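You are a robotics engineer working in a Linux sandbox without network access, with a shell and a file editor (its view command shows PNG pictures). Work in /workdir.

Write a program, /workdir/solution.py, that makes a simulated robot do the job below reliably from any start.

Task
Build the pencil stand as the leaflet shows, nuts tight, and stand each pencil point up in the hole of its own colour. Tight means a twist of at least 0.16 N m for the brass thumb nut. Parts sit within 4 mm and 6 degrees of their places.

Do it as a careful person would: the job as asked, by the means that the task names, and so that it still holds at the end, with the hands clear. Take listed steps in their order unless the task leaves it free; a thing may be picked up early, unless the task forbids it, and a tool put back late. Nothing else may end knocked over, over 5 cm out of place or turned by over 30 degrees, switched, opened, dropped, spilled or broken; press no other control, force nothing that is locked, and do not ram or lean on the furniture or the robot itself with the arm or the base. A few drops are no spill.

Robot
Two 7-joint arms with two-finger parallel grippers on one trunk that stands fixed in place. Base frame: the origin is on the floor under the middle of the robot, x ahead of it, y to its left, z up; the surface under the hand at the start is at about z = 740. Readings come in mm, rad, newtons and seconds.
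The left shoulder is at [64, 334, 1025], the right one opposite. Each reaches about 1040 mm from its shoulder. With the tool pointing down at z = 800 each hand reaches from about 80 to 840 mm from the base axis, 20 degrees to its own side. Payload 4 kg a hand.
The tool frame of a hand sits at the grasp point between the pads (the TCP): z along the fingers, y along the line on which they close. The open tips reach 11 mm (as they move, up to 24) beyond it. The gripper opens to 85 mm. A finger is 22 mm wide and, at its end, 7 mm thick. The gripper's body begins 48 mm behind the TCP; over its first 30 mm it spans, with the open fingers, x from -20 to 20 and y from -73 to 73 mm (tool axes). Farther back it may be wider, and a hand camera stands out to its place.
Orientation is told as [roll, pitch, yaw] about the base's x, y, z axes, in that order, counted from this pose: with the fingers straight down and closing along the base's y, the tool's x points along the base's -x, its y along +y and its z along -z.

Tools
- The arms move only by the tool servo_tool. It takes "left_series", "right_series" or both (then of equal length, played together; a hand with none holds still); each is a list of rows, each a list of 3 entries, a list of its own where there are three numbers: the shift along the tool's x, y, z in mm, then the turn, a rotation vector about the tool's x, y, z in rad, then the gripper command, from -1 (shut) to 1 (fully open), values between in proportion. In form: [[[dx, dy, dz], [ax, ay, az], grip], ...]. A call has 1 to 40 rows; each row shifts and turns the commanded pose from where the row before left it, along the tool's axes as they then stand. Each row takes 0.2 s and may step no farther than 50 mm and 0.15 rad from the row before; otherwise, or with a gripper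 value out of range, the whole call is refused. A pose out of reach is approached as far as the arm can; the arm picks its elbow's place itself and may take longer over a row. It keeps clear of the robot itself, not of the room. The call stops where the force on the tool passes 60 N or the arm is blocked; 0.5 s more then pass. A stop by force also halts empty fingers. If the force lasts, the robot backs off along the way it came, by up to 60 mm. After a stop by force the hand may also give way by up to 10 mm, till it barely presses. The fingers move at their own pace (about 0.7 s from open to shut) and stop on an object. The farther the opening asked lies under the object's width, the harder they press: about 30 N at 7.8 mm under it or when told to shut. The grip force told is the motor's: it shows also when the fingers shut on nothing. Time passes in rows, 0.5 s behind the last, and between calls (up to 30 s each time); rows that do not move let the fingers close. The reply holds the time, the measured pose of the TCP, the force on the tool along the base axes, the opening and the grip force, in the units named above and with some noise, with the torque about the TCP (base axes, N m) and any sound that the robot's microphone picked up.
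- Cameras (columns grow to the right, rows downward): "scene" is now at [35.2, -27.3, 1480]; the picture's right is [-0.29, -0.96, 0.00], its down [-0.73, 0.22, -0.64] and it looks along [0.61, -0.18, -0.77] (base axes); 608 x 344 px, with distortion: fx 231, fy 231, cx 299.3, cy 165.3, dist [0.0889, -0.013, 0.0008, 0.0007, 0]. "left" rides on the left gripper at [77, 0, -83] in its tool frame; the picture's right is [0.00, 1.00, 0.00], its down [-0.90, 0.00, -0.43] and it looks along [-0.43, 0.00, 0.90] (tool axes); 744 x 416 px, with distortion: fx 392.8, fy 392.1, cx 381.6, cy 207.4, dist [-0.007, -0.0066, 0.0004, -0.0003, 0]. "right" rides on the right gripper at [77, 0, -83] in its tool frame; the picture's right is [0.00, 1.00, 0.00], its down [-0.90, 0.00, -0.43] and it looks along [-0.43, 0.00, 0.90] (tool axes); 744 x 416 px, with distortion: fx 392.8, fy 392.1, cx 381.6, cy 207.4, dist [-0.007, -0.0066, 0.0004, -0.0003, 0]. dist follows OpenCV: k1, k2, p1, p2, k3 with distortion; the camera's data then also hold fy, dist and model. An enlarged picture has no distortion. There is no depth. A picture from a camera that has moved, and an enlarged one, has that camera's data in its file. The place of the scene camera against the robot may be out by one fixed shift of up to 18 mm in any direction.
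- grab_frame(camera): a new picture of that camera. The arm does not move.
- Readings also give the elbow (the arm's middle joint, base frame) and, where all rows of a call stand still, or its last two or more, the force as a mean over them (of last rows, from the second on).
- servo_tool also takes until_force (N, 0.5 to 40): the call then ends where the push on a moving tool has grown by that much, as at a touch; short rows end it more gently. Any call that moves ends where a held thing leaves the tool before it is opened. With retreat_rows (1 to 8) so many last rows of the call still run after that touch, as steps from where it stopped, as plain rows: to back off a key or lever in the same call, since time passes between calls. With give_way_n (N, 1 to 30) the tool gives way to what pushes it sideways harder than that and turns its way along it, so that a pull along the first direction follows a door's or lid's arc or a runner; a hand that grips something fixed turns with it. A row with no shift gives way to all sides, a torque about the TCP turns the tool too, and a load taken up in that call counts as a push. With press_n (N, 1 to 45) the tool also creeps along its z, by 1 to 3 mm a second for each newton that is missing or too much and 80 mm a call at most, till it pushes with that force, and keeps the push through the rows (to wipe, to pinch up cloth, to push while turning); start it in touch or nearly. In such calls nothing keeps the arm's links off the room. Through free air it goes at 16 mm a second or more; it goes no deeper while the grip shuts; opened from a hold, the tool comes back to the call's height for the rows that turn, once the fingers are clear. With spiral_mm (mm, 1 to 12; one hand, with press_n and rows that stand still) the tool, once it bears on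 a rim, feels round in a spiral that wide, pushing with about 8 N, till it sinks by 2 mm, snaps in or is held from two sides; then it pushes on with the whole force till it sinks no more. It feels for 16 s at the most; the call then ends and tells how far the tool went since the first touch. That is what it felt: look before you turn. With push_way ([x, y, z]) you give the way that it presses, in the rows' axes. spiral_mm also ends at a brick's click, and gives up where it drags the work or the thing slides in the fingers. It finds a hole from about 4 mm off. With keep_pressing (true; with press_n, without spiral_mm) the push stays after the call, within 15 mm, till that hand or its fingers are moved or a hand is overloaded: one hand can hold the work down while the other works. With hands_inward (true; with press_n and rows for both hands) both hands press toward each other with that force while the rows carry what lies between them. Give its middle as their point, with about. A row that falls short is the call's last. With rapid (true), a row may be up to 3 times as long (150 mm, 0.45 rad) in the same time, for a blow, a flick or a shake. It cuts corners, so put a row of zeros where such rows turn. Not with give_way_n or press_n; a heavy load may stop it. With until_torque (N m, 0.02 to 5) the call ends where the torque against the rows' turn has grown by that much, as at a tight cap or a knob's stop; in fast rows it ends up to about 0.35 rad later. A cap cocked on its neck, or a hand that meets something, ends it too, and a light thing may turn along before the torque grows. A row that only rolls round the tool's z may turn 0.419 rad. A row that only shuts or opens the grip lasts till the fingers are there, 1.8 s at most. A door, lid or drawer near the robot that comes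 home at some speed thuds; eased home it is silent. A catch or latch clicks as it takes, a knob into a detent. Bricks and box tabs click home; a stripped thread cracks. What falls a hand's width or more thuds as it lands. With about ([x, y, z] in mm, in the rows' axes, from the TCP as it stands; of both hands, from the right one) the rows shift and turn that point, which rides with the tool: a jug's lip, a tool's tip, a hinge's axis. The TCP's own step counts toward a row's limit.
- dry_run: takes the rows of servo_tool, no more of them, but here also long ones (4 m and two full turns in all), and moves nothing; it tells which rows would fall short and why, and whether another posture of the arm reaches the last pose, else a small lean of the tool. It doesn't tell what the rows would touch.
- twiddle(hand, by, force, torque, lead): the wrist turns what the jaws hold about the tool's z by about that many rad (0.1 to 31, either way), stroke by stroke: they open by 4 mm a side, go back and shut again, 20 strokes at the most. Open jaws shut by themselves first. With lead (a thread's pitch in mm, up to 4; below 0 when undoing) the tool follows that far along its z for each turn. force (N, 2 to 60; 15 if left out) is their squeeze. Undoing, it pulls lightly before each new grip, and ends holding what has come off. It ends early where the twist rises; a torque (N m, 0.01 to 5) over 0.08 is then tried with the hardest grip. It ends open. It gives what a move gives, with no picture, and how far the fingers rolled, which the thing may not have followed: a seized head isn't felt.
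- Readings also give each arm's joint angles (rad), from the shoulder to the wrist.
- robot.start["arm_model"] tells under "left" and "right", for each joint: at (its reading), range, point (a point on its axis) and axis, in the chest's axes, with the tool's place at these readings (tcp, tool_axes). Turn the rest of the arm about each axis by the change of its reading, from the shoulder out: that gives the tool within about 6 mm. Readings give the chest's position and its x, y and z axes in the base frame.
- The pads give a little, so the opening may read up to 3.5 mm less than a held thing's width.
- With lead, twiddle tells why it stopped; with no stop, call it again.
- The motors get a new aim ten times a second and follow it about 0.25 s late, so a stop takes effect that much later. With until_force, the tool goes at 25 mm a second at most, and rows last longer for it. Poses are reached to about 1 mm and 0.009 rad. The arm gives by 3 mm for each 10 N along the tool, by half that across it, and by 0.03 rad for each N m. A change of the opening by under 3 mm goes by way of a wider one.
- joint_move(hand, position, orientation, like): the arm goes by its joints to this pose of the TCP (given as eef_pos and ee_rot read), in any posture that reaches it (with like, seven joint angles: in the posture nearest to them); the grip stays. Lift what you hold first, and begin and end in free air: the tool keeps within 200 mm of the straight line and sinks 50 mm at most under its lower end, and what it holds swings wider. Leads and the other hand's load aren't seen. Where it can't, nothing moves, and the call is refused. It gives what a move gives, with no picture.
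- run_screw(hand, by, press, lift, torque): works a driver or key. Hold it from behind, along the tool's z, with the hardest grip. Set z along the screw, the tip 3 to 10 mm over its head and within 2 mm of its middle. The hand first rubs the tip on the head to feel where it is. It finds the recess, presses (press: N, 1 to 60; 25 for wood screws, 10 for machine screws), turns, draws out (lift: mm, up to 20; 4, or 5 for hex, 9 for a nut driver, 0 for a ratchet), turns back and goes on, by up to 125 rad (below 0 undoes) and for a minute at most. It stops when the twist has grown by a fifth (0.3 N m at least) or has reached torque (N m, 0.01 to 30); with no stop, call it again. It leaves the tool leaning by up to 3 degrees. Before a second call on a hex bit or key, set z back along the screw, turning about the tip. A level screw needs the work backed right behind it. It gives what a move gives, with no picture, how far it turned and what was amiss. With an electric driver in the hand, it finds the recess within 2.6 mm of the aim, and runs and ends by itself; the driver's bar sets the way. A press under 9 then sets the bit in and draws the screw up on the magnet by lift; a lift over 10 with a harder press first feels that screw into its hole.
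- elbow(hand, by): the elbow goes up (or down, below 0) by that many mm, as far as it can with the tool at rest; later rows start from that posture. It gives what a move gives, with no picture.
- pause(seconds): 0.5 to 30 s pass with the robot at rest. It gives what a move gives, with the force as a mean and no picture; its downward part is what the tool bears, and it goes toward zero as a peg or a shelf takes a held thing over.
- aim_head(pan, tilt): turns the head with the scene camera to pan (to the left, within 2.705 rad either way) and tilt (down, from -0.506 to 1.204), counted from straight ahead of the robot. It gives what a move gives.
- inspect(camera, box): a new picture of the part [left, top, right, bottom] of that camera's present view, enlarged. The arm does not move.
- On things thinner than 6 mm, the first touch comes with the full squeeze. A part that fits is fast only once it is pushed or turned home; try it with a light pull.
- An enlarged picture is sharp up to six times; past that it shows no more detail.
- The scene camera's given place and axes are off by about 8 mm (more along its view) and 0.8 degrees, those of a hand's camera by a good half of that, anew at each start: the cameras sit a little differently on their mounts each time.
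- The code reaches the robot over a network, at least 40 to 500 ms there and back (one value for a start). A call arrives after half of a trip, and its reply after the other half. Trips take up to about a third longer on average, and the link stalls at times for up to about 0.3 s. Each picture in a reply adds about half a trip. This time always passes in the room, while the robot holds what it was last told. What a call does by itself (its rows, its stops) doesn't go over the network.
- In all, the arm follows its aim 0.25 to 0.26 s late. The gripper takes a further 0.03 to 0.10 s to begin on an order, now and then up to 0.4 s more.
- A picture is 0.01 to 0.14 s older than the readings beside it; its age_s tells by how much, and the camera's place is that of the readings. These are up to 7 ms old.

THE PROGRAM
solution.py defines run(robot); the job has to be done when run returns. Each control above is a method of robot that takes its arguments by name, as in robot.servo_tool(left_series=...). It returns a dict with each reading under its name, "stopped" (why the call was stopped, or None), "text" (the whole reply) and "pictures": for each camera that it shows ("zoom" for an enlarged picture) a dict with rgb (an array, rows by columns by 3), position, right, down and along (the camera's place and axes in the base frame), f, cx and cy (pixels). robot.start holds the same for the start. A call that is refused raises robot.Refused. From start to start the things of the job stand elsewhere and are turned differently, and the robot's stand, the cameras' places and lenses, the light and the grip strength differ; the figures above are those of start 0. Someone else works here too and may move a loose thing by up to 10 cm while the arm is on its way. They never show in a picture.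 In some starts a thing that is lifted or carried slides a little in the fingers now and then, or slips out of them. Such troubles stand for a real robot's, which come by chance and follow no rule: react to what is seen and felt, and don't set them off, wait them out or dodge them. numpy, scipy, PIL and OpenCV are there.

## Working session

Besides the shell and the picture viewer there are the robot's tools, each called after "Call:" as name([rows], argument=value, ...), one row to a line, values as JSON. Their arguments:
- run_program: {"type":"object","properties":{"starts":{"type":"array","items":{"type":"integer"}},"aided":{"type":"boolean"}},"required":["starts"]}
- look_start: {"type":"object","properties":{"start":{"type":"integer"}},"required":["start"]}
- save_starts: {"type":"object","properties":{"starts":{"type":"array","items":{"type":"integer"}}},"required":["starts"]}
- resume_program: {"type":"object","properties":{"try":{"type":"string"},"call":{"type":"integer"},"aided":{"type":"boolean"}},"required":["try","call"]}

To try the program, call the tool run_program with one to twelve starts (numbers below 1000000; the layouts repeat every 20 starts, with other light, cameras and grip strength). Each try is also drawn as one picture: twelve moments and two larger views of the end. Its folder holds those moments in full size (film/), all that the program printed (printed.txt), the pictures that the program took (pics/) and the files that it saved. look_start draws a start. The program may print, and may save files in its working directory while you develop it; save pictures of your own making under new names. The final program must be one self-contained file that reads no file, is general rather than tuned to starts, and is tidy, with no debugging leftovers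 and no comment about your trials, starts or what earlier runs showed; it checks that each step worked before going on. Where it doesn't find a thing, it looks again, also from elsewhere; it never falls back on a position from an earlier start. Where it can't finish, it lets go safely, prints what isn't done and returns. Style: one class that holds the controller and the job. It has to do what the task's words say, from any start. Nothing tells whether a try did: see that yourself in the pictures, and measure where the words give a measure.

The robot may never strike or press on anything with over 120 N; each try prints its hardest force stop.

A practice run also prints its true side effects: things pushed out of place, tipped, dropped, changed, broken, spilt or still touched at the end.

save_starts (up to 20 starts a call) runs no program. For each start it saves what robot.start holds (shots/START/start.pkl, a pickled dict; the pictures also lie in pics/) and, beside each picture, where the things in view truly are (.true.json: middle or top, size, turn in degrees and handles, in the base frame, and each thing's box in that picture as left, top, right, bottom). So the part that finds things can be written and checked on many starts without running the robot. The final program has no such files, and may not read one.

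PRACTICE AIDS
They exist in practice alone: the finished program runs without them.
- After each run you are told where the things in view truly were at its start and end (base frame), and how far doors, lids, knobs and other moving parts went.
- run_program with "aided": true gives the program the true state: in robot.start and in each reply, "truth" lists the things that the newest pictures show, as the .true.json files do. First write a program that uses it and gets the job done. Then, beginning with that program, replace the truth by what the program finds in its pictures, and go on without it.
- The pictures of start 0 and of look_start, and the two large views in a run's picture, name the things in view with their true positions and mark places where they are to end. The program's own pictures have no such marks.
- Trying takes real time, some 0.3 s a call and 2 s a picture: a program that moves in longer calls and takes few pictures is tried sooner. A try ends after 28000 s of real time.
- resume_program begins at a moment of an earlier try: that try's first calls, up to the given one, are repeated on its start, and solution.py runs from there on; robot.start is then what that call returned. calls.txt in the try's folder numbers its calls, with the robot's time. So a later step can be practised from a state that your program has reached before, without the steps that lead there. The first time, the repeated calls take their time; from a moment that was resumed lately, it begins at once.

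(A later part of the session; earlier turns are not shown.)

```bash
cd /workdir; cat dev/p3_parts.py dev/p4_plan.py; cat dev/harness.py dev/tail_full.py dev/final_tail.py dev/build.sh dev/lg.py dev/pm.py
```

```text
# Every part is a cylinder: its kind, its middle (at), and an axis toward the end that belongs on top.

def part_at(kind, at, axis=UP, **more):
    return Item(kind=kind, at=np.array(at[:3], float), axis=unit(axis), **more)


def end_of(part, side):
    return part.at + side * part.axis * LENGTH[part.kind] / 2


def underside(part):
    upright, collar = abs(part.axis[2]), NUT_COLLAR * (part.kind == "nut" and part.axis[2] > 0.95)
    return part.at[2] - collar - upright * LENGTH[part.kind] / 2 - math.sqrt(max(1 - upright ** 2, 0)) * RADIUS[part.kind]


def standing_on(kind, foot, **more):
    return part_at(kind, foot - underside(part_at(kind, np.zeros(3))) * UP, **more)


def carried(part, p, R):
    moved = altered(part, at=p + R @ part.at, axis=R @ part.axis)
    if part.kind == "ring":
        moved.red = R @ part.red
    return moved


def in_tool(part, p, R):
    return carried(part, -R.T @ p, R.T)


def across(axis):
    u = unit(np.cross(axis, [0.3, 0.5, 0.1]))
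    return u, np.cross(axis, u)


def distance_to(part, points):
    along = (points - part.at) @ part.axis
    side = np.linalg.norm(points - part.at - along[..., None] * part.axis, axis=-1) - RADIUS[part.kind]
    end = np.abs(along) - LENGTH[part.kind] / 2
    return np.hypot(np.maximum(side, 0), np.maximum(end, 0)) + np.minimum(np.maximum(side, end), 0)


def surface(part):
    radius, length = RADIUS[part.kind], LENGTH[part.kind]
    u, v = across(part.axis)
    hoops = [(radius, h) for h in np.linspace(-length / 2, length / 2, 2 + int(length / 7))]
    hoops += [(r, side * length / 2) for r in np.arange(radius - 7, 0, -7) for side in (-1, 1)]
    return np.vstack([part.at + h * part.axis + around(0, r, np.linspace(0, 2 * math.pi, 7 + int(r)))[:, :2] @ [u, v]
                      for r, h in hoops])


def silhouette(part, origin):
    """Points and tangents of a part's outline as seen from origin."""
    at, axis, radius, length = part.at, part.axis, RADIUS[part.kind], LENGTH[part.kind]
    height = (origin - at) @ axis
    u = unit(origin - at - height * axis)
    v = np.cross(axis, u)
    limb = math.acos(min(radius / max((origin - at) @ u, 1e-3), 0.99))
    steps = np.linspace(-0.95, 0.95, 24)[:, None]
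    cone = PENCIL_CONE * (part.kind == "pencil")
    points, tangents = [], []
    for side in (-1, 1):
        rim = radius * (math.cos(limb) * u + side * math.sin(limb) * v)
        points.append(at + rim + (steps * (length - cone) - cone) / 2 * axis)
        tangents.append(np.tile(side * axis, (len(steps), 1)))
        facing = side * height > length / 2
        angles = math.pi + steps * (math.pi - limb) if facing else steps * limb
        if side < 0 or not cone:
            points.append(end_of(part, side) + radius * (np.cos(angles) * u + np.sin(angles) * v))
            tangents.append((np.cos(angles) * v - np.sin(angles) * u) * (side if facing else -side))
    for side in (-1, 1) if cone else ():
        flank = cone * axis - side * radius * v
        points.append(end_of(part, 1) - (0.55 + 0.4 * steps[::3]) * flank)
        tangents.append(np.tile(side * unit(flank), (len(points[-1]), 1)))
    return np.vstack(points), np.vstack(tangents)


def looks_like(kind, colours):
    r, g, b = np.moveaxis(colours + 2.0, -1, 0)
    if kind == "nut":
        return (g - b > 0.36 * r) & (g > 0.55 * r) & (g < 1.05 * r) & (r > 35)
    if kind == "spacer":
        return (r - g > 0.0014 * r * r - 0.02 * r) & (g > 0.48 * r) & (b - g < 0.06 * r) & (g - b < 4 + 0.6 * (r - g)) & (r < 140)
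    if kind == "cup":
        return (g - r > 0.1 * g + 0.0012 * g * g) & (np.abs(g - b) < 0.15 * g + 2) & (g < 105)
    if kind == "board":
        return (r > 1.08 * g) & (r < 1.4 * g) & (g > 1.12 * b) & (g < 1.55 * b) & (r > 100)
    if kind == "leaflet":
        return (r > 0.97 * g) & (r < 1.18 * b) & (g > 95)
    return (r > 2.2 * g) & (r > 2.2 * b) & (r > 40)


def tidy(mask, close, least):
    """Fills gaps narrower than close and drops what is narrower than least (in pixels)."""
    mask = mask.astype(np.uint8)
    for operation, size in ((cv2.MORPH_CLOSE, close), (cv2.MORPH_OPEN, least)):
        mask = cv2.morphologyEx(mask, operation, cv2.getStructuringElement(cv2.MORPH_ELLIPSE, (int(size) | 1,) * 2))
    return mask


def mask_of(view, kind, least=9.0):
    scale = view.f / view.distance
    return tidy(looks_like(kind, balanced(view)), 3 * scale, least * scale)


def votes_for(views, kind, points, least=9.0, hidden=()):
    """For each point: in how many views it has the kind's colour, and in how many it shows at all."""
    votes, shown = np.zeros((2,) + points.shape[:-1])
    for view in views:
        pixels = project(view, points)
        visible = shows(covered(view, hidden), pixels)
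        votes += visible * sample(mask_of(view, kind, least), pixels)
        shown += visible
    return votes, shown


def lookalikes(kind, ring):
    """The ring's painted fields that could pass for a part of this kind."""
    spread = np.radians([-19, 0, 19])
    return [np.vstack([around(end_of(ring, 1), r, bearing(ring.red) - k * math.pi / 6 + spread) for r in (41, 74)])
            for k, paint in enumerate(PAINTS.values()) if looks_like(kind, np.outer([0.6, 1], paint)).any()]


def blobs(mask):
    labels, _ = ndimage.label(mask)
    return [labels == k for k in 1 + np.argsort(-np.bincount(labels.ravel())[1:])[:12]]


def fit_part(views, part, shift, tilt, reaches):
    """The part moved onto the edges in the views, and the share of its outline that lies on them."""
    if part.kind == "ring":
        lean = swing(UP, part.axis)
        x, share = fit_wheel_edges(views, "ring", np.r_[end_of(part, 1), bearing(part.red @ turn(lean)), lean[:2]],
                                   np.r_[np.broadcast_to(shift, 3), 0.05, tilt, tilt], reaches=reaches)
        R = turn(np.r_[x[4:], 0])
        return altered(part, at=x[:3] - 4 * R[:, 2], axis=R[:, 2], red=R @ level(x[3])), share
    u, v = across(part.axis)

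    def posed(x):
        return altered(part, at=x[:3], axis=unit(part.axis + x[3] * u + x[4] * v))

    def off_lacquer(inner, outer):
        painted = (np.arange(len(inner)) < 72)[:, None]
        return contrast(inner, outer) * (1 - 0.7 * painted) + 80 * painted * (
            colour_gap(outer, part.lacquer) - colour_gap(inner, part.lacquer))

    x, share = fit_outline(views, lambda x, view: silhouette(posed(x), eye(view)), np.r_[part.at, 0, 0],
                           np.r_[np.broadcast_to(shift, 3), tilt, tilt], reaches,
                           off_lacquer if part.kind == "pencil" else contrast)
    return posed(x), share


def turned_to_fit(views, base, parts):
    """The base's pose, turned by whole pockets until the parts on it (in its own frame) are where they show."""
    def agreement(pose):
        return sum(fit_part(views, carried(part, pose[:3], turn(pose[3] * UP)), 0.3, 1e-3, (0.6,))[1] for part in parts)

    return max((base + [0, 0, 0, k * math.pi / 6] for k in range(12)), key=agreement)


def filled(view, part):
    """The share of the part's picture that has the part's colour."""
    pixels = project(view, surface(part) * 0.8 + part.at * 0.2)[None]
    visible = shows(view, pixels)
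    return float((looks_like(part.kind, sample(balanced(view), pixels)) * visible).sum() / max(visible.sum(), 1))


def in_sight(view, part):
    return np.mean(shows(view, project(view, surface(part)))) > 0.8


def open_end_up(views, cup):
    """The cup with its axis toward the end that looks dark inside."""
    evidence = 0.0
    for view in views:
        facing = unit(eye(view) - cup.at) @ cup.axis
        side = math.copysign(1, facing)
        mouth = end_of(cup, side) + around(0, 10, np.arange(12))[:, :2] @ across(cup.axis)
        colours = sample(balanced(view), project(view, mouth)[None])
        evidence += facing * (np.mean(looks_like("cup", colours) & (colours[..., 1] < 45)) - 0.4)
    return part_at("cup", cup.at, cup.axis * math.copysign(1, evidence))


def find_parts(views, kind, centre, half, known=()):
    """The parts of a kind on which the views agree, best first, leaving out what lies in known parts."""
    layers = np.arange(TABLE + 3, TABLE + 130, 5.0)
    grid = floor_plan(np.r_[centre[:2], 0], half, 5.0)[None] + layers[:, None, None, None] * UP
    hidden = [patch for ring in known if ring.kind == "ring" for patch in lookalikes(kind, ring)]
    votes, shown = votes_for(views, kind, grid, hidden=hidden)
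    solid = (votes >= 2) & (votes > 0.55 * shown)
    for part in known:
        solid[solid] = distance_to(part, grid[solid]) > 5
    found = []
    for blob in blobs(solid):
        points, weights = grid[blob], (votes[blob] / shown[blob]) ** 4
        if len(points) * 125 < 0.25 * math.pi * RADIUS[kind] ** 2 * LENGTH[kind]:
            break
        middle = np.average(points, 0, weights)
        axes = [level(rad(a)) for a in range(0, 180, 45)] if kind == "nut" else \
            [np.linalg.eigh(np.cov(points.T, aweights=weights))[1][:, 2]]
        guesses = [part_at(kind, middle, axis) for axis in [UP] + axes]
        guesses += [standing_on(kind, np.r_[middle[:2], floor]) for floor in (TABLE, TABLE + 8)]
        near = [v for v in views if in_sight(v, part_at(kind, middle))]
        if len(near) < 2:
            continue
        fits = [fit_part(near, guess, 10, 0.3, (RADIUS[kind] / 2, 3, 1.5, 1)) for guess in guesses]
        part, share = max(fits, key=lambda fit: fit[1] * (1 + 0.2 * abs(fit[0].axis[2])))
        part.axis = part.axis * math.copysign(1, part.axis[2])
        part = open_end_up(near, part) if kind == "cup" else part
        part.score = share * np.mean([filled(v, part) for v in near])
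        found.append(part)
    return sorted(found, key=lambda part: -part.score)


def find_flat(views, kind, z, centre, half):
    """Points of the largest level patch of the kind's colour."""
    grid = floor_plan(np.r_[centre[:2], z], half, 4.0)
    votes, shown = votes_for(views, kind, grid, 3.0)
    patch = blobs(tidy((votes >= 1) & (votes > 0.55 * shown), 5, 7))
    if not patch:
        return np.zeros((0, 3))
    outline = cv2.boxPoints(cv2.minAreaRect(cv2.findNonZero(patch[0].astype(np.uint8))))
    return grid[cv2.fillConvexPoly(np.zeros(votes.shape, np.uint8), np.int32(np.round(outline)), 1) > 0]


def find_leaflet(views, base):
    """Points on the leaflet, which leans back from its foot."""
    grid = floor_plan(np.array([850, -150, TABLE + 2]), (200, 500), 5.0)
    votes, shown = votes_for(views, "leaflet", grid, 6.0)
    patch = blobs(tidy((votes >= 2) & (votes > 0.7 * shown) & (distance_to(base, grid) > 25), 3, 5))
    if not patch:
        return np.zeros((0, 3))
    foot = np.array([row[mask][0] for row, mask in zip(grid, patch[0]) if mask.any()])[::2]
    return np.vstack([foot + h * np.array([0.4, 0, 1]) for h in range(0, 300, 12)])

# The shape of a hand, and room for it.

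def fingertip(gap):
    return 24.2 - 57.15 + math.sqrt(57.15 ** 2 - (gap / 2 - 5.5) ** 2)


def hand_boxes(gap):
    """Middles and half sizes of boxes, in the tool's frame, that hold the hand at this opening."""
    t, h = fingertip(gap), gap / 2
    finger = [(-11, 11, h, h + 7, t - 8, t), (-11, 11, h, h + 14, t - 40, t - 7),
              (-19, 19, h + 4, h + 26, t - 50, t - 37), (-19, 19, h + 4, h + 40, t - 64, t - 43),
              (-20, 20, 12, min(h + 56, 74), t - 90, t - 52)]
    boxes = [(a, b, *sorted((side * c, side * d)), e, f) for a, b, c, d, e, f in finger for side in (-1, 1)]
    boxes += [(-20, 20, -45, 45, -80, -48), (-20, 20, -74, 74, -90, -60), (-38, 38, -45, 45, -140, -78),
              (-54, 99, -19, 19, -165, -79), (-50, 50, -50, 50, -370, -130)]
    boxes = np.reshape(boxes, (-1, 3, 2))
    return boxes.mean(2), np.diff(boxes)[..., 0] / 2


def hand_points(p, R, gap):
    """Points all over a hand."""
    lattice = np.array(list(product((-1, 0, 1), (-1, 0, 1), np.linspace(-1, 1, 5))))
    return p + np.vstack([middle + half * lattice for middle, half in zip(*hand_boxes(gap))]) @ R.T


def clearance(points, p, R, gap, held=None):
    """The least distance of the points from the hand and from what it holds."""
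    q = (points - p) @ R
    q = q[(np.abs(q[:, :2]).max(1) < 190) & (q[:, 2] < 200)]
    if not len(q):
        return 50.0
    middles, halves = hand_boxes(gap)
    out = np.abs(q[:, None] - middles) - halves
    least = (np.linalg.norm(np.maximum(out, 0), axis=-1) + np.minimum(out.max(-1), 0)).min()
    return min(least, distance_to(held, q).min() if held else 50.0, 50.0)


def lowest(p, R, gap):
    middles, halves = hand_boxes(gap)
    return p[2] + (middles @ R[2] - halves @ np.abs(R[2])).min()


def grips_on(part):
    """Ways to grip a part near its top: a cost, the tool's pose, and the part with its axis toward that top."""
    tip = fingertip(WIDTH[part.kind])
    if part.kind == "ring":
        for heading, lean, side in product(range(0, 360, 10), (0, 10), (-1, 1)):
            R = tool_axes(rad(heading), rad(lean))
            yield 3 * lean, part.at + 44 * side * R[:, 1] - 2.8 * UP + 11 * R[2, 0] * UP - tip * R[:, 2], R, part
        return
    down, bites = {"spacer": (12, (12, 6)), "nut": (5, (4, 2, 0)), "cup": (5, (6, 3))}[part.kind]
    if part.axis[2] < 0.995 and part.kind != "nut":
        down, bites = 16, (10, 7, 4, 2)
    for side in (1,) if part.kind == "cup" or part.axis[2] > 0.5 else (1, -1):
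        top = altered(part, axis=side * part.axis)
        for heading, lean in product(range(0, 360, 15), range(-50, 51, 5)):
            R = tool_axes(bearing(top.axis) + rad(heading), rad(lean))
            skew = math.acos(np.clip(-R[:, 2] @ top.axis, -1, 1))
            if abs(R[:, 1] @ top.axis) < 0.1 and skew < rad(141):
                R = turn(swing(R[:, 1], unit(R[:, 1] - top.axis * (R[:, 1] @ top.axis)))) @ R
                for bite in bites:
                    pinch = end_of(top, 1) - down * top.axis
                    yield 50 * skew + 3 * (bites[0] - bite), pinch - (tip - bite) * R[:, 2], R, top


def poses_for(held, goal):
    """The tool's poses that put what it holds at the goal."""
    R = turn(swing(held.axis, goal.axis)) if held.axis @ goal.axis > -0.9 else \
        turn(swing(-held.axis, goal.axis)) @ turn(math.pi * across(held.axis)[0])
    spins = [bearing(goal.red) - bearing(R @ held.red)] if goal.kind == "ring" else np.radians(range(0, 360, 10))
    return [(goal.at - Q @ held.at, Q) for Q in (turn(goal.axis * spin) @ R for spin in spins)]

import pickle, time, traceback
LOG = open("log.txt", "w")
def log(*a):
    LOG.write(" ".join(str(np.round(x, 2)) if isinstance(x, (np.ndarray, float)) else show(x) for x in a) + "\n"); LOG.flush()
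def show(x):
    if isinstance(x, Item) and hasattr(x, "kind"):
        return "<%s %s %s %s>" % (getattr(x, "colour", "") + x.kind, x.at.round(1), x.axis.round(3), round(getattr(x, "score", 0), 2))
    if isinstance(x, (list, tuple)): return "[" + ", ".join(show(y) for y in x) + "]"
    if isinstance(x, np.ndarray): return str(x.round(2)) if x.size < 7 else "R(z=%s,x=%s)" % (x[:, 2].round(2), x[:, 0].round(2)) if x.shape == (3, 3) else "arr%s" % (x.shape,)
    if isinstance(x, Item): return "view"
    if isinstance(x, float): return "%.2f" % x
    return str(x)[:300]
np.set_printoptions(suppress=True, linewidth=200)
class Spy:
    def __init__(s, robot): s.robot = robot; s.start = robot.start; s.n = 0; s.Refused = robot.Refused; s.truth = {}
    def __getattr__(s, name):
        def call(**k):
            r = getattr(s.robot, name)(**k); s.n += 1
            hands = [h for h in HANDS if h + "_series" in k or k.get("hand") == h]
            opts = {a: (len(b) if "series" in a else b) for a, b in k.items()}
            std = ("eef_pos", "ee_rot", "contact_force", "torque", "grip_width", "finger_force", "joint angles", "elbow", "chest", "head pan", "joints allow", "mean force")
            extra = {a: b for a, b in r.items() if a not in ("text", "pictures", "truth", "time") and not any(t in a for t in std) and b is not None}
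            log("  #%d t=%.1f" % (s.n, r.get("time", 0)), name, opts, *["%s p=%s F=%s T=%s w=%s ff=%s j=%s" % (h, r[h + "_eef_pos"], r[h + "_contact_force"], r[h + "_torque"], r[h + "_grip_width"], r[h + "_finger_force"], np.round(r[h + "_joint angles"], 1).tolist()) for h in hands if h + "_eef_pos" in r], str(extra) if extra else "")
            if name in ("twiddle",) or "spiral_mm" in k: LOG.write("     TEXT " + " | ".join(l for l in r["text"].split("\n") if not l.startswith(("left_", "right_", "chest", "head", "time", "left joints", "right joints")))[:700] + "\n")
            return r
        return call
def trace(names, funcs=()):
    def wrapm(name, f, skip):
        def g(*a, **k):
            if skip: log(">", name, show(a[skip:]), show(list(k.items())) if k else "")
            try: r = f(*a, **k)
            except RuntimeError as e:
                log("!", name, e); raise
            if r is not None: log("<", name, show(r))
            return r
        return g
    for name in names: setattr(PencilStand, name, wrapm(name, getattr(PencilStand, name), 1))
    for name in funcs: globals()[name] = wrapm(name, globals()[name], 0)
def dump(job, name="state.pkl"):
    pickle.dump({k: v for k, v in vars(job).items() if k not in ("robot",)}, open(name, "wb"))

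trace(["examine", "take_stock", "calibrate", "fit", "pick", "gripping", "set_down", "insert", "tighten", "pencil_grip", "hand_over", "turn_upright", "carry_round", "sink", "stand", "locate", "attempt", "put_down", "gauge"], ["find_parts"])
_persist = PencilStand.persist
def persist(self, kind, k):
    r = _persist(self, kind, k)
    dump(self, "state_%d.pkl" % self.robot.n)
    if (kind, k) == ("base", 0): log(self.loose)
    return r
PencilStand.persist = persist
def run(robot):
    job = PencilStand(Spy(robot))
    try:
        job.build()
    except Exception:
        print(traceback.format_exc()); log(traceback.format_exc())
    dump(job); print(len(job.built), job.now["time"], job.robot.n)


def run(robot):
    PencilStand(robot).build()
#!/bin/bash
# build.sh [tail]  -> solution.py (with a tail: dev harness included)
cd /workdir
if [ -z "$1" ]; then cat $(ls dev/p[1-9]*_*.py | LC_ALL=C sort) dev/final_tail.py > solution.py; else cat $(ls dev/p[1-9]*_*.py | LC_ALL=C sort) dev/harness.py dev/tail_$1.py > solution.py; fi
python3 -m pyflakes solution.py 2>/dev/null || python3 -m py_compile solution.py
import sys,re
# compact log view: lg.py run [from] [to] [regex]
L=open(sys.argv[1]+'/log.txt').read().split('\n')
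a=int(sys.argv[2]) if len(sys.argv)>2 else 0; b=int(sys.argv[3]) if len(sys.argv)>3 else 10**9
n=0
for l in L:
    m=re.match(r'\s+#(\d+)',l)
    if m: n=int(m[1])
    if not a<=n<=b: continue
    if len(sys.argv)>4 and not re.search(sys.argv[4],l): continue
    if l.startswith('      miss') and not (len(sys.argv)>4 and 'miss' in sys.argv[4]): continue
    l=re.sub(r"stopped in row (\d+) \((\w)\w+ hand\): ([^;]*);.*",r"STOP\1\2 \3",l).replace('the force on the tool changed by as much as was asked','force')
    l=re.sub(r"\{'[\d.]+ times; it has[^}]*\}",'',l); l=re.sub(r" T=\[[^\]]*\]",'',l) if 'twiddle' not in l else l
    l=l.replace('servo_tool ','').replace("_series'",'').replace("'",'').replace(', ',',').replace('t=0.0 ','').replace('  ',' ')
    print(l[:420])
import sys,cv2
sys.path.insert(0,'/workdir/dev'); from mont import mont; from data import runpics
# pm.py run calls(a-b,c,..) cols scale : montage of the run's pictures (by call number)
P=runpics(sys.argv[1]); out=[]
for part in sys.argv[2].split(','):
    a,b=(part.split('-')*2)[:2]
    for n in P:
        if int(a)<=n<=int(b):
            im=P[n]['rgb']; cv2.putText(im,str(n),(5,25),0,.9,(255,255,0),2); out.append(im)
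mont(out,'/workdir/tmp/m.png',int(sys.argv[3]),float(sys.argv[4]))
```

```bash
cd /workdir; cat dev/p2_vision.py dev/p3b_pencils.py; cat dev/data.py; cat tmp/t13.py | head -40
```

```text
# Pictures. A view is one picture with its camera's place and the camera's shared corrections.

def plain_camera():
    return Item(mount=np.zeros(6), bias=np.zeros(3), gain=np.ones(3, np.float32))


def make_view(picture, camera, distance=400.0, gap=85.0):
    u, _, vt = np.linalg.svd(np.c_[picture["right"], picture["down"], picture["along"]])
    view = Item(image=cv2.GaussianBlur(picture["rgb"].astype(np.float32), (0, 0), 0.9), camera=camera,
                place=np.array(picture["position"], float), axes=u @ vt, f=picture["f"], distance=distance,
                middle=np.array([picture["cx"], picture["cy"]]), clear=np.ones(picture["rgb"].shape[:2], np.uint8))
    tool = view.axes @ CAMERA_AXES.T
    fingers = list(zip(*hand_boxes(gap)))[:8]
    return covered(view, [view.place + (middle - CAMERA_AT + (half + 1.5) * CORNERS) @ tool.T for middle, half in fingers])


def eye(view):
    return view.place + view.camera.bias + view.axes @ view.camera.mount[:3]


def sight(view):
    return view.axes @ turn(view.camera.mount[3:] / 1000)


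def project(view, points):
    q = (points - eye(view)) @ sight(view)
    return q[..., :2] / np.maximum(q[..., 2:], 1.0) * view.f + view.middle


def ray(view, pixels):
    q = (np.asarray(pixels, float) - view.middle) / view.f
    return np.concatenate([q, np.ones_like(q[..., :1])], -1) @ sight(view).T


def at_height(view, pixels, z):
    d = ray(view, pixels)
    return eye(view) + d * (z - eye(view)[2]) / np.minimum(d[..., 2:], -0.01)


def inside(view, pixels, margin=1):
    size = np.array(view.image.shape[1::-1])
    return np.all((pixels >= margin) & (pixels <= size - 1 - margin), -1)


def sample(image, pixels):
    grid = pixels.reshape(-1, pixels.shape[-2], 2).astype(np.float32)
    values = cv2.remap(image, grid, None, cv2.INTER_LINEAR, borderMode=cv2.BORDER_REPLICATE)
    return values.reshape(pixels.shape[:-1] + image.shape[2:])


def shows(view, pixels, margin=1):
    """Which of the pixels lie in the picture and are not covered."""
    return inside(view, pixels, margin) * sample(view.clear, pixels)


def covered(view, bodies):
    """The view with the pictures of these convex bodies (each given by its points) marked as covered."""
    clear = view.clear.copy()
    for points in bodies:
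        cv2.fillConvexPoly(clear, cv2.convexHull(np.int32(project(view, points))), 0)
    return altered(view, clear=clear)


def balanced(view):
    return view.image * view.camera.gain


def table_colour(view):
    """The colour of the commonest tint in the picture."""
    colours = view.image[::4, ::4].reshape(-1, 3)
    colours = colours[colours.min(1) > 60]
    tint = np.log(colours[:, [0, 2]] / colours[:, 1:2])
    counts, red, blue = np.histogram2d(*tint.T, bins=60, range=[[-0.3, 0.3]] * 2)
    i, j = np.unravel_index(cv2.GaussianBlur(counts, (0, 0), 1.5).argmax(), counts.shape)
    return np.median(colours[np.hypot(tint[:, 0] - red[i] - 0.005, tint[:, 1] - blue[j] - 0.005) < 0.03], 0)


def floor_plan(centre, half, step):
    """A level grid of points; its columns run along x and its rows along y."""
    x, y = np.meshgrid(*[np.arange(-h, h + step / 2, step) for h in np.broadcast_to(half, 2)])
    return np.stack([x, y, 0 * x], -1) + centre


def around(centre, radius, angles):
    angles = np.asarray(angles, float)
    return centre + radius * np.stack([np.cos(angles), np.sin(angles), 0 * angles], -1)


def circles(centres, radius, count=20):
    """Points and tangents of level circles."""
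    angles = np.arange(count) * 2 * math.pi / count
    points = around(np.reshape(centres, (-1, 1, 3)), radius, angles)
    return points.reshape(-1, 3), np.tile(around(0, 1, angles + math.pi / 2), (len(points), 1))


def find_edges(view, points, tangents, reach, strength):
    """Searches across an outline, within reach (mm), for the best edge at each point."""
    pixels = project(view, points)
    along = unit(project(view, points + 0.1 * tangents) - pixels)
    outward = np.c_[-along[:, 1], along[:, 0]]
    scale = view.f / norm(points.mean(0) - eye(view))
    steps = np.arange(-reach * scale - 2, reach * scale + 2.5, 0.5)
    profile = sample(balanced(view), pixels[:, None] + outward[:, None] * steps[:, None])
    score = strength(profile[:, :-4], profile[:, 4:]) * np.exp(-0.3 * (steps[2:-2] / steps[0]) ** 2)
    k, i = score[:, 1:-1].argmax(1) + 1, np.arange(len(points))
    a, b, c = score[i, k - 1], score[i, k], score[i, k + 1]
    shift = steps[k + 2] + np.clip((a - c) / (4 * np.minimum(a - 2 * b + c, -1e-6)), -0.5, 0.5)
    visible = shows(view, pixels, 3)
    return pixels + outward * shift[:, None], outward / scale, np.clip(b / 12, 0, 1) * (b >= np.maximum(a, c)) * visible, visible


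def contrast(inner, outer):
    return np.linalg.norm(outer - inner, axis=-1) / 1.7


def darker_inside(inner, outer):
    return (outer - inner).mean(-1)


def fit_outline(views, outline, guess, slack, reaches, strength=contrast, camera=None):
    """Fits outline(x, view) to the edges in the views; with camera, its mount is fitted too.

    Returns x and the share of the visible outline that lies on an edge."""
    n = len(guess)
    x = np.r_[guess, camera.mount if camera else []]
    prior, slack = x.copy(), np.r_[slack, [5.0] * 3 + [10.0] * 3 if camera else []]

    def misses(x):
        if camera:
            camera.mount = x[n:].copy()
        return np.concatenate([((project(v, outline(x[:n], v)[0]) - found) * outward).sum(1)
                               for v, (found, outward, *_) in zip(views, edges)])

    for reach in reaches:
        edges = [find_edges(v, *outline(x[:n], v), reach, strength) for v in views]
        weight, soft = np.concatenate([e[2] for e in edges]), max(reach / 4, 0.2)
        for _ in range(3):
            miss = misses(x)
            slope = np.stack([(misses(x + 1e-3 * d) - miss) / 1e-3 for d in np.eye(len(x))], 1)
            trust = weight / (soft ** 2 + miss ** 2)
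            x = x - np.linalg.solve(slope.T * trust @ slope + np.diag(slack ** -2.0),
                                    slope.T @ (trust * miss) + (x - prior) / slack ** 2)
        miss = misses(x)
    return x[:n], float(weight @ (np.abs(miss) < 0.6) / max(sum(e[3].sum() for e in edges), 0.3 * len(miss)))


# The base and the ring. A wheel's pose is x, y, z of its top and the angle of its first (red) hole.

def holes_of(wheel):
    return around(wheel[:3], HOLE_CIRCLE, wheel[3] - np.arange(12) * math.pi / 6)


def studs_of(wheel):
    return around(wheel[:3], STUD_CIRCLE, wheel[3] - math.pi / 4 - np.arange(3) * 2 * math.pi / 3)


def without_glare(image, step):
    return image - cv2.GaussianBlur(image.mean(2), (0, 0), 4 / step)[..., None]


def wheel_pattern(kind, angle, step):
    grid = floor_plan(np.zeros(3), step * math.ceil(68 / step), step)
    radius = np.linalg.norm(grid, axis=-1)
    sector = np.round((angle - np.arctan2(grid[..., 1], grid[..., 0])) * 6 / math.pi).astype(int) % 12
    pattern = np.array(list(PAINTS.values()) if kind == "ring" else [(170, 165, 160)] * 12, np.float32)[sector]
    pattern[np.linalg.norm(grid - holes_of(np.r_[0, 0, 0, angle])[sector], axis=-1) < 5] = (85, 75, 65)
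    return without_glare(cv2.GaussianBlur(pattern, (0, 0), 0.7), step), np.float32((radius > 46) & (radius < 66))


def match_wheel(view, kind, centre, half, step, angles):
    """The best match of the wheel's pattern within half (mm) of centre: its score and pose."""
    edge = math.ceil(68 / step)
    grid = floor_plan(np.asarray(centre, float), np.add(half, edge * step), step)
    pixels = project(view, grid)
    plan = sample(cv2.GaussianBlur(balanced(view), (0, 0), 0.3 * step * view.f / norm(eye(view) - centre)), pixels)
    plan = without_glare(plan, step) * inside(view, pixels)[..., None]
    band = wheel_pattern(kind, 0, step)[1]
    spread = sum(cv2.matchTemplate(c * c, band, cv2.TM_CCORR) - cv2.matchTemplate(c, band, cv2.TM_CCORR) ** 2 / band.sum()
                 for c in cv2.split(plan))
    best = -1.0, None
    for angle in angles:
        pattern = wheel_pattern(kind, angle, step)[0]
        pattern = (pattern - pattern[band > 0].mean(0)) * band[..., None]
        score = cv2.matchTemplate(plan, pattern / norm(pattern), cv2.TM_CCORR) / np.sqrt(np.abs(spread) + 50 * band.sum())
        i, j = np.unravel_index(score.argmax(), score.shape)
        if score[i, j] > best[0]:
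            best = float(score[i, j]), np.r_[grid[i + edge, j + edge], angle]
    return best


def find_wheel(view, kind, centre, half):
    angles = np.arange(0, 360, 10) if kind == "ring" else np.arange(0, 30, 3)
    _, wheel = match_wheel(view, kind, centre, half, 2.5, np.radians(angles))
    return match_wheel(view, kind, wheel[:3], 5, 1.0, wheel[3] + np.radians(np.arange(-7, 8)))


def fit_wheel(views, kind, sightings, camera=None, known=None):
    """The pose that explains the wheel's rough pose in each view, made exact on its edges.

    With camera its mount is fitted too, and a known pose then gives the height and the angle."""
    period = 2 * math.pi if kind == "ring" else math.pi / 6
    first = sightings[0] if known is None else known
    seen = [project(v, holes_of(np.r_[s[:3], first[3] + wrap(s[3] - first[3], period)]))
            for v, s in zip(views, sightings)]
    slack = [20.0, 20.0, 5.0 if len(views) > 1 and known is None else 0.01, 1.0 if known is None else 0.003]

    def misses(x):
        if camera:
            camera.mount = x[4:].copy()
        return np.concatenate([(project(v, holes_of(x)) - s).ravel() for v, s in zip(views, seen)]
                              + [(x[:4] - first) / slack, x[4:] / 3])

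    wheel = least_squares(misses, np.r_[first, camera.mount if camera else []]).x
    misses(wheel)
    return fit_wheel_edges(views, kind, wheel[:4], slack, camera)


def fit_wheel_edges(views, kind, wheel, slack, camera=None, reaches=(1.5, 1, 0.6, 0.6)):
    """Fits a wheel's pose, which may go on with its tilts about x and y, to the edges of its holes."""
    def outline(x, view):
        points, tangents = circles(holes_of(x) - UP * CHAMFER[kind], HOLE_RADIUS)
        if kind == "ring":
            points, tangents = [np.vstack(pair) for pair in zip((points, tangents), circles(x[:3], 45.0, 120))]
        tilt = turn(np.r_[x[4:], 0, 0, 0][:3])
        return x[:3] + (points - x[:3]) @ tilt.T, tangents @ tilt.T

    return fit_outline(views, outline, wheel, slack, reaches, contrast if kind == "ring" else darker_inside, camera)


def fit_camera(views, base, known=None):
    """Fits the mount of the views' camera together with the pose of the base."""
    for half in (25, 6):
        sightings = [find_wheel(v, "base", base[:3], half)[1] for v in views]
        base, share = fit_wheel(views, "base", sightings, views[0].camera, known)
    return base, share

# Pencils. The axis of a pencil runs toward its point.

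def find_bars(view, centre, half):
    """Level bars about as wide and as long as a pencil, best first."""
    grid = floor_plan(centre, norm(np.broadcast_to(half, 2)), 1.5)
    pixels = project(view, grid)
    shown = shows(view, pixels) * np.all(np.abs(grid - centre)[..., :2] < half, -1)
    plan = np.dstack([sample(balanced(view), pixels), shown]).astype(np.float32)
    size, middle = plan.shape[1::-1], (len(plan) - 1) / 2
    peaks = []
    for angle in range(0, 180, 3):
        turned = cv2.blur(cv2.warpAffine(plan, cv2.getRotationMatrix2D((middle, middle), angle, 1), size), (21, 3))
        near, far = [np.sqrt(cv2.transform(cv2.pow(np.roll(turned, -k, 0) - turned, 2), np.float32([[1, 1, 1, 0]])))
                     for k in (5, 10)]
        ridge = np.maximum(np.minimum(near, np.roll(near, 5, 0)) - 0.4 * np.roll(far, 5, 0), 0) * (turned[..., 3] > 0.9)
        score = cv2.blur(ridge / (ridge + 12), (101, 1))
        for row, column in np.argwhere((score > 0.3) & (score == cv2.dilate(score, np.ones((9, 61))))):
            along = level(rad(angle))
            at = centre + 1.5 * ((column - middle) * along + (row - middle) * np.cross(UP, along))
            peaks.append(part_at("pencil", at, along, score=score[row, column]))
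    bars = []
    for bar in sorted(peaks, key=lambda bar: -bar.score):
        if all(abs(bar.axis @ other.axis) < 0.9 or distance_to(other, bar.at) > 4 for other in bars):
            bars.append(bar)
    return bars[:24]


def colours_along(view, pencil, places, width=2.4):
    """The pencil's colour, less its shine, at these places (mm from its middle), and whether the view shows them."""
    side = width * unit(np.cross(pencil.axis, eye(view) - pencil.at))
    pixels = project(view, pencil.at + places[:, None, None] * pencil.axis + np.outer(np.linspace(-1, 1, 5), side))
    return np.percentile(sample(balanced(view), pixels), 35, axis=1), shows(view, pixels).all(1)


def lacquer_of(views, pencil):
    colours = np.vstack([colours[shown] for colours, shown in (colours_along(v, pencil, np.arange(-65.0, 65)) for v in views)])
    return np.median(colours, 0) if len(colours) else np.zeros(3)


def colour_gap(a, b, brightness=0.4):
    """How much two colours differ, counting their brightness only in part."""
    d = np.log(np.add(a, 35) / np.add(b, 35))
    return np.linalg.norm(d - (1 - brightness) * d.mean(-1, keepdims=True), axis=-1)


def fit_ends(views, pencil, slide):
    """The pencil slid (by up to slide mm) and turned so that its paint ends and its bare wood lie as seen."""
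    places, s = np.arange(-95.0 - slide, 96 + slide), np.arange(-95, 96)

    def likeness(colour, width, brightness, tolerance):
        seen = [colours_along(view, pencil, places, width) for view in views]
        total = sum(shown * np.clip(1.5 - colour_gap(colours, colour, brightness) / tolerance, 0, 1) for colours, shown in seen)
        return (total + 0.04) / (sum(shown for _, shown in seen) + 0.1)

    painted, wooden = likeness(pencil.lacquer, 2.2, 0.3, 0.26), likeness(WOOD, 1.4, 0.15, 0.17)
    ends = np.select([s < -87, s < -80, s < 68, s < 75, s < 82], [-1, 1, 0, 1, -1]) / 15
    cone = np.select([s < -88, s < 76, s < 81], [-0.5 / 7, 0, 1 / 5]) - 0.1 * (np.abs(s - 87) < 3)
    scores = np.array([np.correlate(painted, ends[::way]) + np.correlate(wooden, cone[::way]) for way in (1, -1)]) / 2
    back, k = np.unravel_index(scores.argmax(), scores.shape)
    return altered(pencil, at=pencil.at + (k - slide) * pencil.axis, axis=(1 - 2 * back) * pencil.axis), scores.max()


def raised_to_fit(views, bar):
    """The bar, found in the first view, with its ends moved along that view's rays to where the others show it."""
    heights = TABLE + np.arange(4.0, 55, 2.0)
    butts, tips = [np.array([at_height(views[0], project(views[0], end_of(bar, side)), z) for z in heights]) for side in (-1, 1)]
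    s = np.linspace(0.15, 0.85, 30)[:, None]
    lines = butts[:, None, None] * (1 - s) + tips[None, :, None] * s
    score = -0.003 * np.abs(heights[:, None] - heights) - 0.0005 * (heights[:, None] + heights)
    for view in views[1:]:
        side = unit(np.cross(bar.axis, eye(view) - bar.at))
        for offset, sign in ((-6.5, 1), (-2.3, -1), (2.3, -1), (6.5, 1)):
            colours = sample(balanced(view), project(view, lines + offset * side))
            score += sign * np.minimum(colour_gap(colours, bar.lacquer), 0.5).mean(-1)
    i, j = np.unravel_index(score.argmax(), score.shape)
    return altered(bar, at=(butts[i] + tips[j]) / 2, axis=unit(tips[j] - butts[i]))


def fit_pencil(views, pencil, shift, tilt, *slides):
    """The pencil moved onto its edges and ends, with a score for how well the views bear it out."""
    for slide in slides:
        pencil = fit_part(views, altered(pencil, lacquer=lacquer_of(views, pencil)), shift, tilt, (3, 1.5))[0]
        pencil, ends = fit_ends(views, pencil, slide)
    pencil, share = fit_part(views, altered(pencil, lacquer=lacquer_of(views, pencil)), shift, tilt, (1.5, 1))
    return altered(pencil, score=share * ends * (ends > 0.55 or not looks_like("tray", pencil.lacquer)))


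def at_rest(pencil):
    """A nearly level pencil, laid exactly on the table, the board or the tray's ribs, whichever is nearest."""
    height = min(TABLE + np.array([3.8, 11.8, 20.0]), key=lambda z: abs(pencil.at[2] - 1.5 - z))
    if abs(pencil.axis[2]) > 0.035 or abs(pencil.at[2] - 1.5 - height) > 3.5:
        return pencil
    return altered(pencil, at=np.r_[pencil.at[:2], height], axis=level(bearing(pencil.axis)))


def find_pencils(views, centre, half):
    """The lying pencils that the views show within half (mm) of centre, best first."""
    pencils = []
    for view in views:
        others = [other for other in views if other is not view]
        for bar in find_bars(view, np.r_[centre[:2], TABLE + 12], half):
            if any(norm(project(view, bar.at) - pixels) < 4 for p in pencils if p.score > 0.6
                   for pixels in project(view, p.at + np.outer(np.arange(-40, 40), p.axis))):
                continue
            bar = fit_pencil([view], bar, (4, 4, 0.01), 0.04, 35)
            pencils.append(fit_pencil(views, raised_to_fit([view] + others, bar), 4, 0.04, 20))
    found = []
    for pencil in sorted(pencils, key=lambda pencil: -pencil.score):
        if pencil.score > 0.2 and all(distance_to(other, pencil.at) > 2 or abs(other.axis @ pencil.axis) < 0.9 for other in found):
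            found.append(at_rest(pencil))
    return found


def name_pencils(pencils, colours, known):
    """Gives each of the colours to the pencil that matches it best, if any does; known ones keep theirs."""
    def mismatch(pencil, colour):
        stayed = any(other.colour == colour and norm(other.at - pencil.at) < 8 for other in known)
        return colour_gap(pencil.lacquer, LACQUERS[colour]) - 0.3 * pencil.score - 0.2 * stayed

    cost = np.minimum(np.reshape([mismatch(p, c) for p in pencils for c in colours], (len(pencils), len(colours))), 0.2)
    return [altered(pencils[i], colour=colours[j]) for i, j in zip(*linear_sum_assignment(cost)) if cost[i, j] < 0.2]


def butt_beyond(view, pencil):
    """How far the pencil's flanks run on past the place of its butt."""
    beyond = np.arange(-45.0, 30)
    line = end_of(pencil, -1) - np.outer(beyond, pencil.axis)
    side = unit(np.cross(pencil.axis, eye(view) - pencil.at))
    strips = sample(balanced(view), project(view, line + np.multiply.outer([-5.5, -2.5, 5.5, 2.5], side)[:, None]))
    flanks = contrast(*strips[:2]) + contrast(*strips[2:])
    return beyond[np.cumsum(np.minimum(flanks / np.median(flanks[:30] + 1), 1) - 0.5).argmax()]


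def fit_in_jaws(view, pencil, p, R):
    """The pencil that a hand at this pose holds, slid and swung between its pads onto the edges in the view."""
    def posed(x):
        return carried(pencil, np.array([x[0], 0, x[1]]), turn([0, x[2], 0]))

    def fitted(guess, *reaches):
        return fit_outline([view], lambda x, _: silhouette(carried(posed(x), p, R), eye(view)), guess, (3, 3, 0.04), reaches)

    x, _ = max((fitted([0, 0, angle], 5, 3, 1.5) for angle in np.linspace(-0.21, 0.21, 7)),
               key=lambda fit: fit[1] - abs(fit[0][2]))
    x, share = max((fitted([x[0], slide, x[2]], 2, 1) for slide in (0, x[1] + butt_beyond(view, carried(posed(x), p, R)))),
                   key=lambda fit: fit[1] + 0.002 * fit[0][1])
    return posed(x), share
import pickle,glob,json,re,numpy as np
def survey(n):
    d=[g for g in glob.glob('/workdir/runs/0*_start%d/shots.pkl'%n) if g.split('/')[-2][:3] in('009','010','011')][0]
    return pickle.load(open(d,'rb'))
def truths():
    T={}
    for l in open('/workdir/tmp/truths.txt'):
        if l.startswith('=='): n=int(l.split()[2]); T[n]=[]
        else:
            m=re.match(r'\s+([a-z ]+) (\[.*?\]) (\[.*?\]) (\S+) (\S+)',l)
            if m: T[n].append((m[1],np.array(eval(m[2])),float(m[4]),m[5]))
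    return T
def start(n): return pickle.load(open('/workdir/shots/%d/start.pkl'%n,'rb'))
import cv2
def runpics(run):
    """call number -> picture dict (with cam)"""
    L=[(int(m[1]),m[2]) for m in re.finditer(r"#(\d+) t=\S+ inspect \{'camera': '(\w+)'",open(run+'/log.txt').read())]
    fs=sorted(glob.glob(run+'/pics/*_zoom.json'),key=lambda f:int(f.split('/')[-1].split('_')[0]))
    fs=fs[len(fs)-len(L):] if len(fs)>len(L) else fs
    class Lazy(dict):
        def __missing__(s,k):
            if k=='rgb': return cv2.imread(s['file'])[...,::-1].copy()
            raise KeyError(k)
    return {n:Lazy(json.load(open(f)),cam=c,file=f[:-4]+'png') for (n,c),f in zip(L,fs)}
def state(run): return pickle.load(open(run+'/state.pkl','rb'))
def oldviews(n,tag,make_view,distance=300):
    C=pickle.load(open('/workdir/tmp/calib.pkl','rb'))[n][0]
    for c in C.values(): c.bias=np.zeros(3)
    return [make_view(s,C[s['cam']],distance) for s in survey(n) if s['tag']==tag]
import sys,time; sys.path.insert(0,'dev'); sys.path.insert(0,'tmp')
from lib import *
from t7 import true_pencils
def views_of(run,calls,distance=300,gap=85):
    P=runpics(run); C=state(run)['cameras']
    return [make_view(P[c],C[P[c]['cam']],distance,gap) for c in calls]
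def scans(run):
    L=open(run+'/log.txt').read().split('> scan')[1:]
    return [[int(x) for x in re.findall(r'#(\d+) t=\S+ inspect',l.split('< scan')[0])] for l in L if '< scan' in l]
if __name__=='__main__':
  for n in (14,):
    run='runs/017_start%d'%n; V=views_of(run,scans(run)[0]); P=true_pencils(n); c=np.mean([p.at for p in P.values()],0)
    for v in V:
        t=time.time(); B=find_bars(v,c,(130,190)); print(time.time()-t, table_colour(v)*v.camera.gain)
        for b in B:
            k=min(P,key=lambda k:distance_to(P[k],b.at)); d=b.at-P[k].at
            print(k,round(b.score,2),round(d@P[k].axis),round(d@np.cross(UP,P[k].axis),1),round(abs(b.axis@P[k].axis),3),lacquer_of([v],b).round(),round(fit_ends([v],altered(b,lacquer=lacquer_of([v],b)),35)[1],2))
```

```bash
cd /workdir; for s in 0 21 23 24 27 28 33 34 35 37 38 39; do echo "== $s"; cut -c1-200 runs/018_start$s/printed.txt | head -14; done; ls runs/018_start0
```

```text
== 0
Trouble with nut 1: the nut slipped out of the right hand.
Trouble with nut 1: a hand was stopped on its way: stopped in row 1 (right hand): the held thing left the tool; the commanded pose is now the measured one.
Trouble with the yellow pencil: the pencil has moved.
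Trouble at the end: a hand was stopped on its way: right hand out of reach, approached as far as the arm can.
Trouble at the end: a hand was stopped on its way: right hand out of reach, approached as far as the arm can.
24 1961.6 684
== 21
Trouble with spacer 3: the spacer did not go home.
Trouble with ring 1: the ring did not go home.
Trouble with ring 1: the right hand was stopped: stopped in row 1 (right hand): the force on the tool passed its limit at 64 N (the readings are from after the stop); the commanded pose is now the mea
Trouble with ring 1: no ring is to be seen.
Trouble with ring 1: no ring is to be seen.
Trouble with ring 1: no ring is to be seen.
Trouble with ring 1: no ring is to be seen.
Not done: ring 1, nut 1, nut 2, nut 3, cup 1, the red pencil, the orange pencil, the yellow pencil, the green pencil, the teal pencil, the blue pencil, the purple pencil, the pink pencil, the white pe
7 456.7 185
== 23
Trouble with nut 3: the nut did not get tight.
Trouble at the end: a hand was stopped on its way: right hand out of reach, approached as far as the arm can.
Trouble at the end: a hand was stopped on its way: right hand out of reach, approached as far as the arm can.
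24 1664.1 626
== 24
Trouble at the end: a hand was stopped on its way: right hand out of reach, approached as far as the arm can.
Trouble at the end: a hand was stopped on its way: right hand out of reach, approached as far as the arm can.
24 1727.1 658
== 27
Trouble with spacer 2: the spacer did not go home.
Trouble at the end: a hand was stopped on its way: right hand out of reach, approached as far as the arm can.
Trouble at the end: a hand was stopped on its way: right hand out of reach, approached as far as the arm can.
24 1916.0 706
== 28
Trouble with cup 1: the cup slipped out of the right hand.
Trouble with cup 1: a hand was stopped on its way: stopped in row 1 (right hand): the held thing left the tool; the commanded pose is now the measured one.
Trouble with the red pencil: it found no way there; nothing moved.
24 1941.4 646
== 33
Trouble with nut 2: the nut did not get tight.
Trouble with nut 2: the nut is not where it was.
Trouble with nut 2: the fingers did not close on the nut.
Trouble with nut 2: the fingers did not close on the nut.
Trouble with nut 2: the nut is not where it was.
Trouble with nut 2: the fingers did not close on the nut.
Not done: nut 2, nut 3, cup 1, the red pencil, the orange pencil, the yellow pencil, the green pencil, the teal pencil, the blue pencil, the purple pencil, the pink pencil, the white pencil, the grey 
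9 781.4 259
== 34
Trouble with base 1: a hand was stopped on its way: right hand out of reach, approached as far as the arm can.
Trouble with base 1: a hand was stopped on its way: right hand out of reach, approached as far as the arm can.
Trouble with base 1: a hand was stopped on its way: right hand out of reach, approached as far as the arm can.
Trouble with base 1: a hand was stopped on its way: right hand out of reach, approached as far as the arm can.
Trouble with base 1: a hand was stopped on its way: right hand out of reach, approached as far as the arm can.
Trouble with base 1: a hand was stopped on its way: right hand out of reach, approached as far as the arm can.
Not done: base 1, spacer 1, spacer 2, spacer 3, ring 1, nut 1, nut 2, nut 3, cup 1, the red pencil, the orange pencil, the yellow pencil, the green pencil, the teal pencil, the blue pencil, the purple
Trouble at the end: a hand was stopped on its way: right hand out of reach, approached as far as the arm can.
4 100.3 37
== 35
Trouble with ring 1: the ring slipped out of the right hand.
Trouble with ring 1: the ring did not go home.
Trouble with ring 1: the ring is not where it was.
Trouble with ring 1: the ring is not where it was.
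Trouble with ring 1: the ring is not where it was.
Trouble with ring 1: the ring is not where it was.
Not done: ring 1, nut 1, nut 2, nut 3, cup 1, the red pencil, the orange pencil, the yellow pencil, the green pencil, the teal pencil, the blue pencil, the purple pencil, the pink pencil, the white pe
7 502.0 181
== 37
Trouble with ring 1: the ring did not go home.
Trouble with ring 1: the ring is not where it was.
Trouble with ring 1: the ring is not where it was.
Trouble with ring 1: the ring is not where it was.
Trouble with ring 1: the ring is not where it was.
Trouble with ring 1: the ring is not where it was.
Not done: ring 1, nut 1, nut 2, nut 3, cup 1, the red pencil, the orange pencil, the yellow pencil, the green pencil, the teal pencil, the blue pencil, the purple pencil, the pink pencil, the white pe
Trouble at the end: a hand was stopped on its way: right hand out of reach, approached as far as the arm can.
Trouble at the end: a hand was stopped on its way: right hand out of reach, approached as far as the arm can.
7 391.0 172
== 38
Trouble with nut 2: the nut slipped out of the right hand.
Trouble with cup 1: the cup is not where it was.
Trouble with cup 1: the cup is not where it was.
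Trouble with cup 1: no cup is to be seen.
Trouble with cup 1: no cup is to be seen.
Trouble with cup 1: the cup is not where it was.
Trouble with cup 1: no cup is to be seen.
Not done: cup 1, the red pencil, the orange pencil, the yellow pencil, the green pencil, the teal pencil, the blue pencil, the purple pencil, the pink pencil, the white pencil, the grey pencil, the bl
Trouble at the end: a hand was stopped on its way: right hand out of reach, approached as far as the arm can.
Trouble at the end: a hand was stopped on its way: right hand out of reach, approached as far as the arm can.
11 1176.3 283
== 39
Trouble at the end: a hand was stopped on its way: right hand out of reach, approached as far as the arm can.
Trouble at the end: a hand was stopped on its way: right hand out of reach, approached as far as the arm can.
24 1788.3 659
calls.txt
film
film.png
log.txt
pics
printed.txt
solution.py
state.pkl
state_104.pkl
state_143.pkl
state_164.pkl
state_183.pkl
state_204.pkl
state_22.pkl
state_247.pkl
state_326.pkl
state_382.pkl
state_408.pkl
state_42.pkl
state_434.pkl
state_488.pkl
state_528.pkl
state_557.pkl
state_590.pkl
state_60.pkl
state_618.pkl
state_646.pkl
state_678.pkl
state_82.pkl
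```

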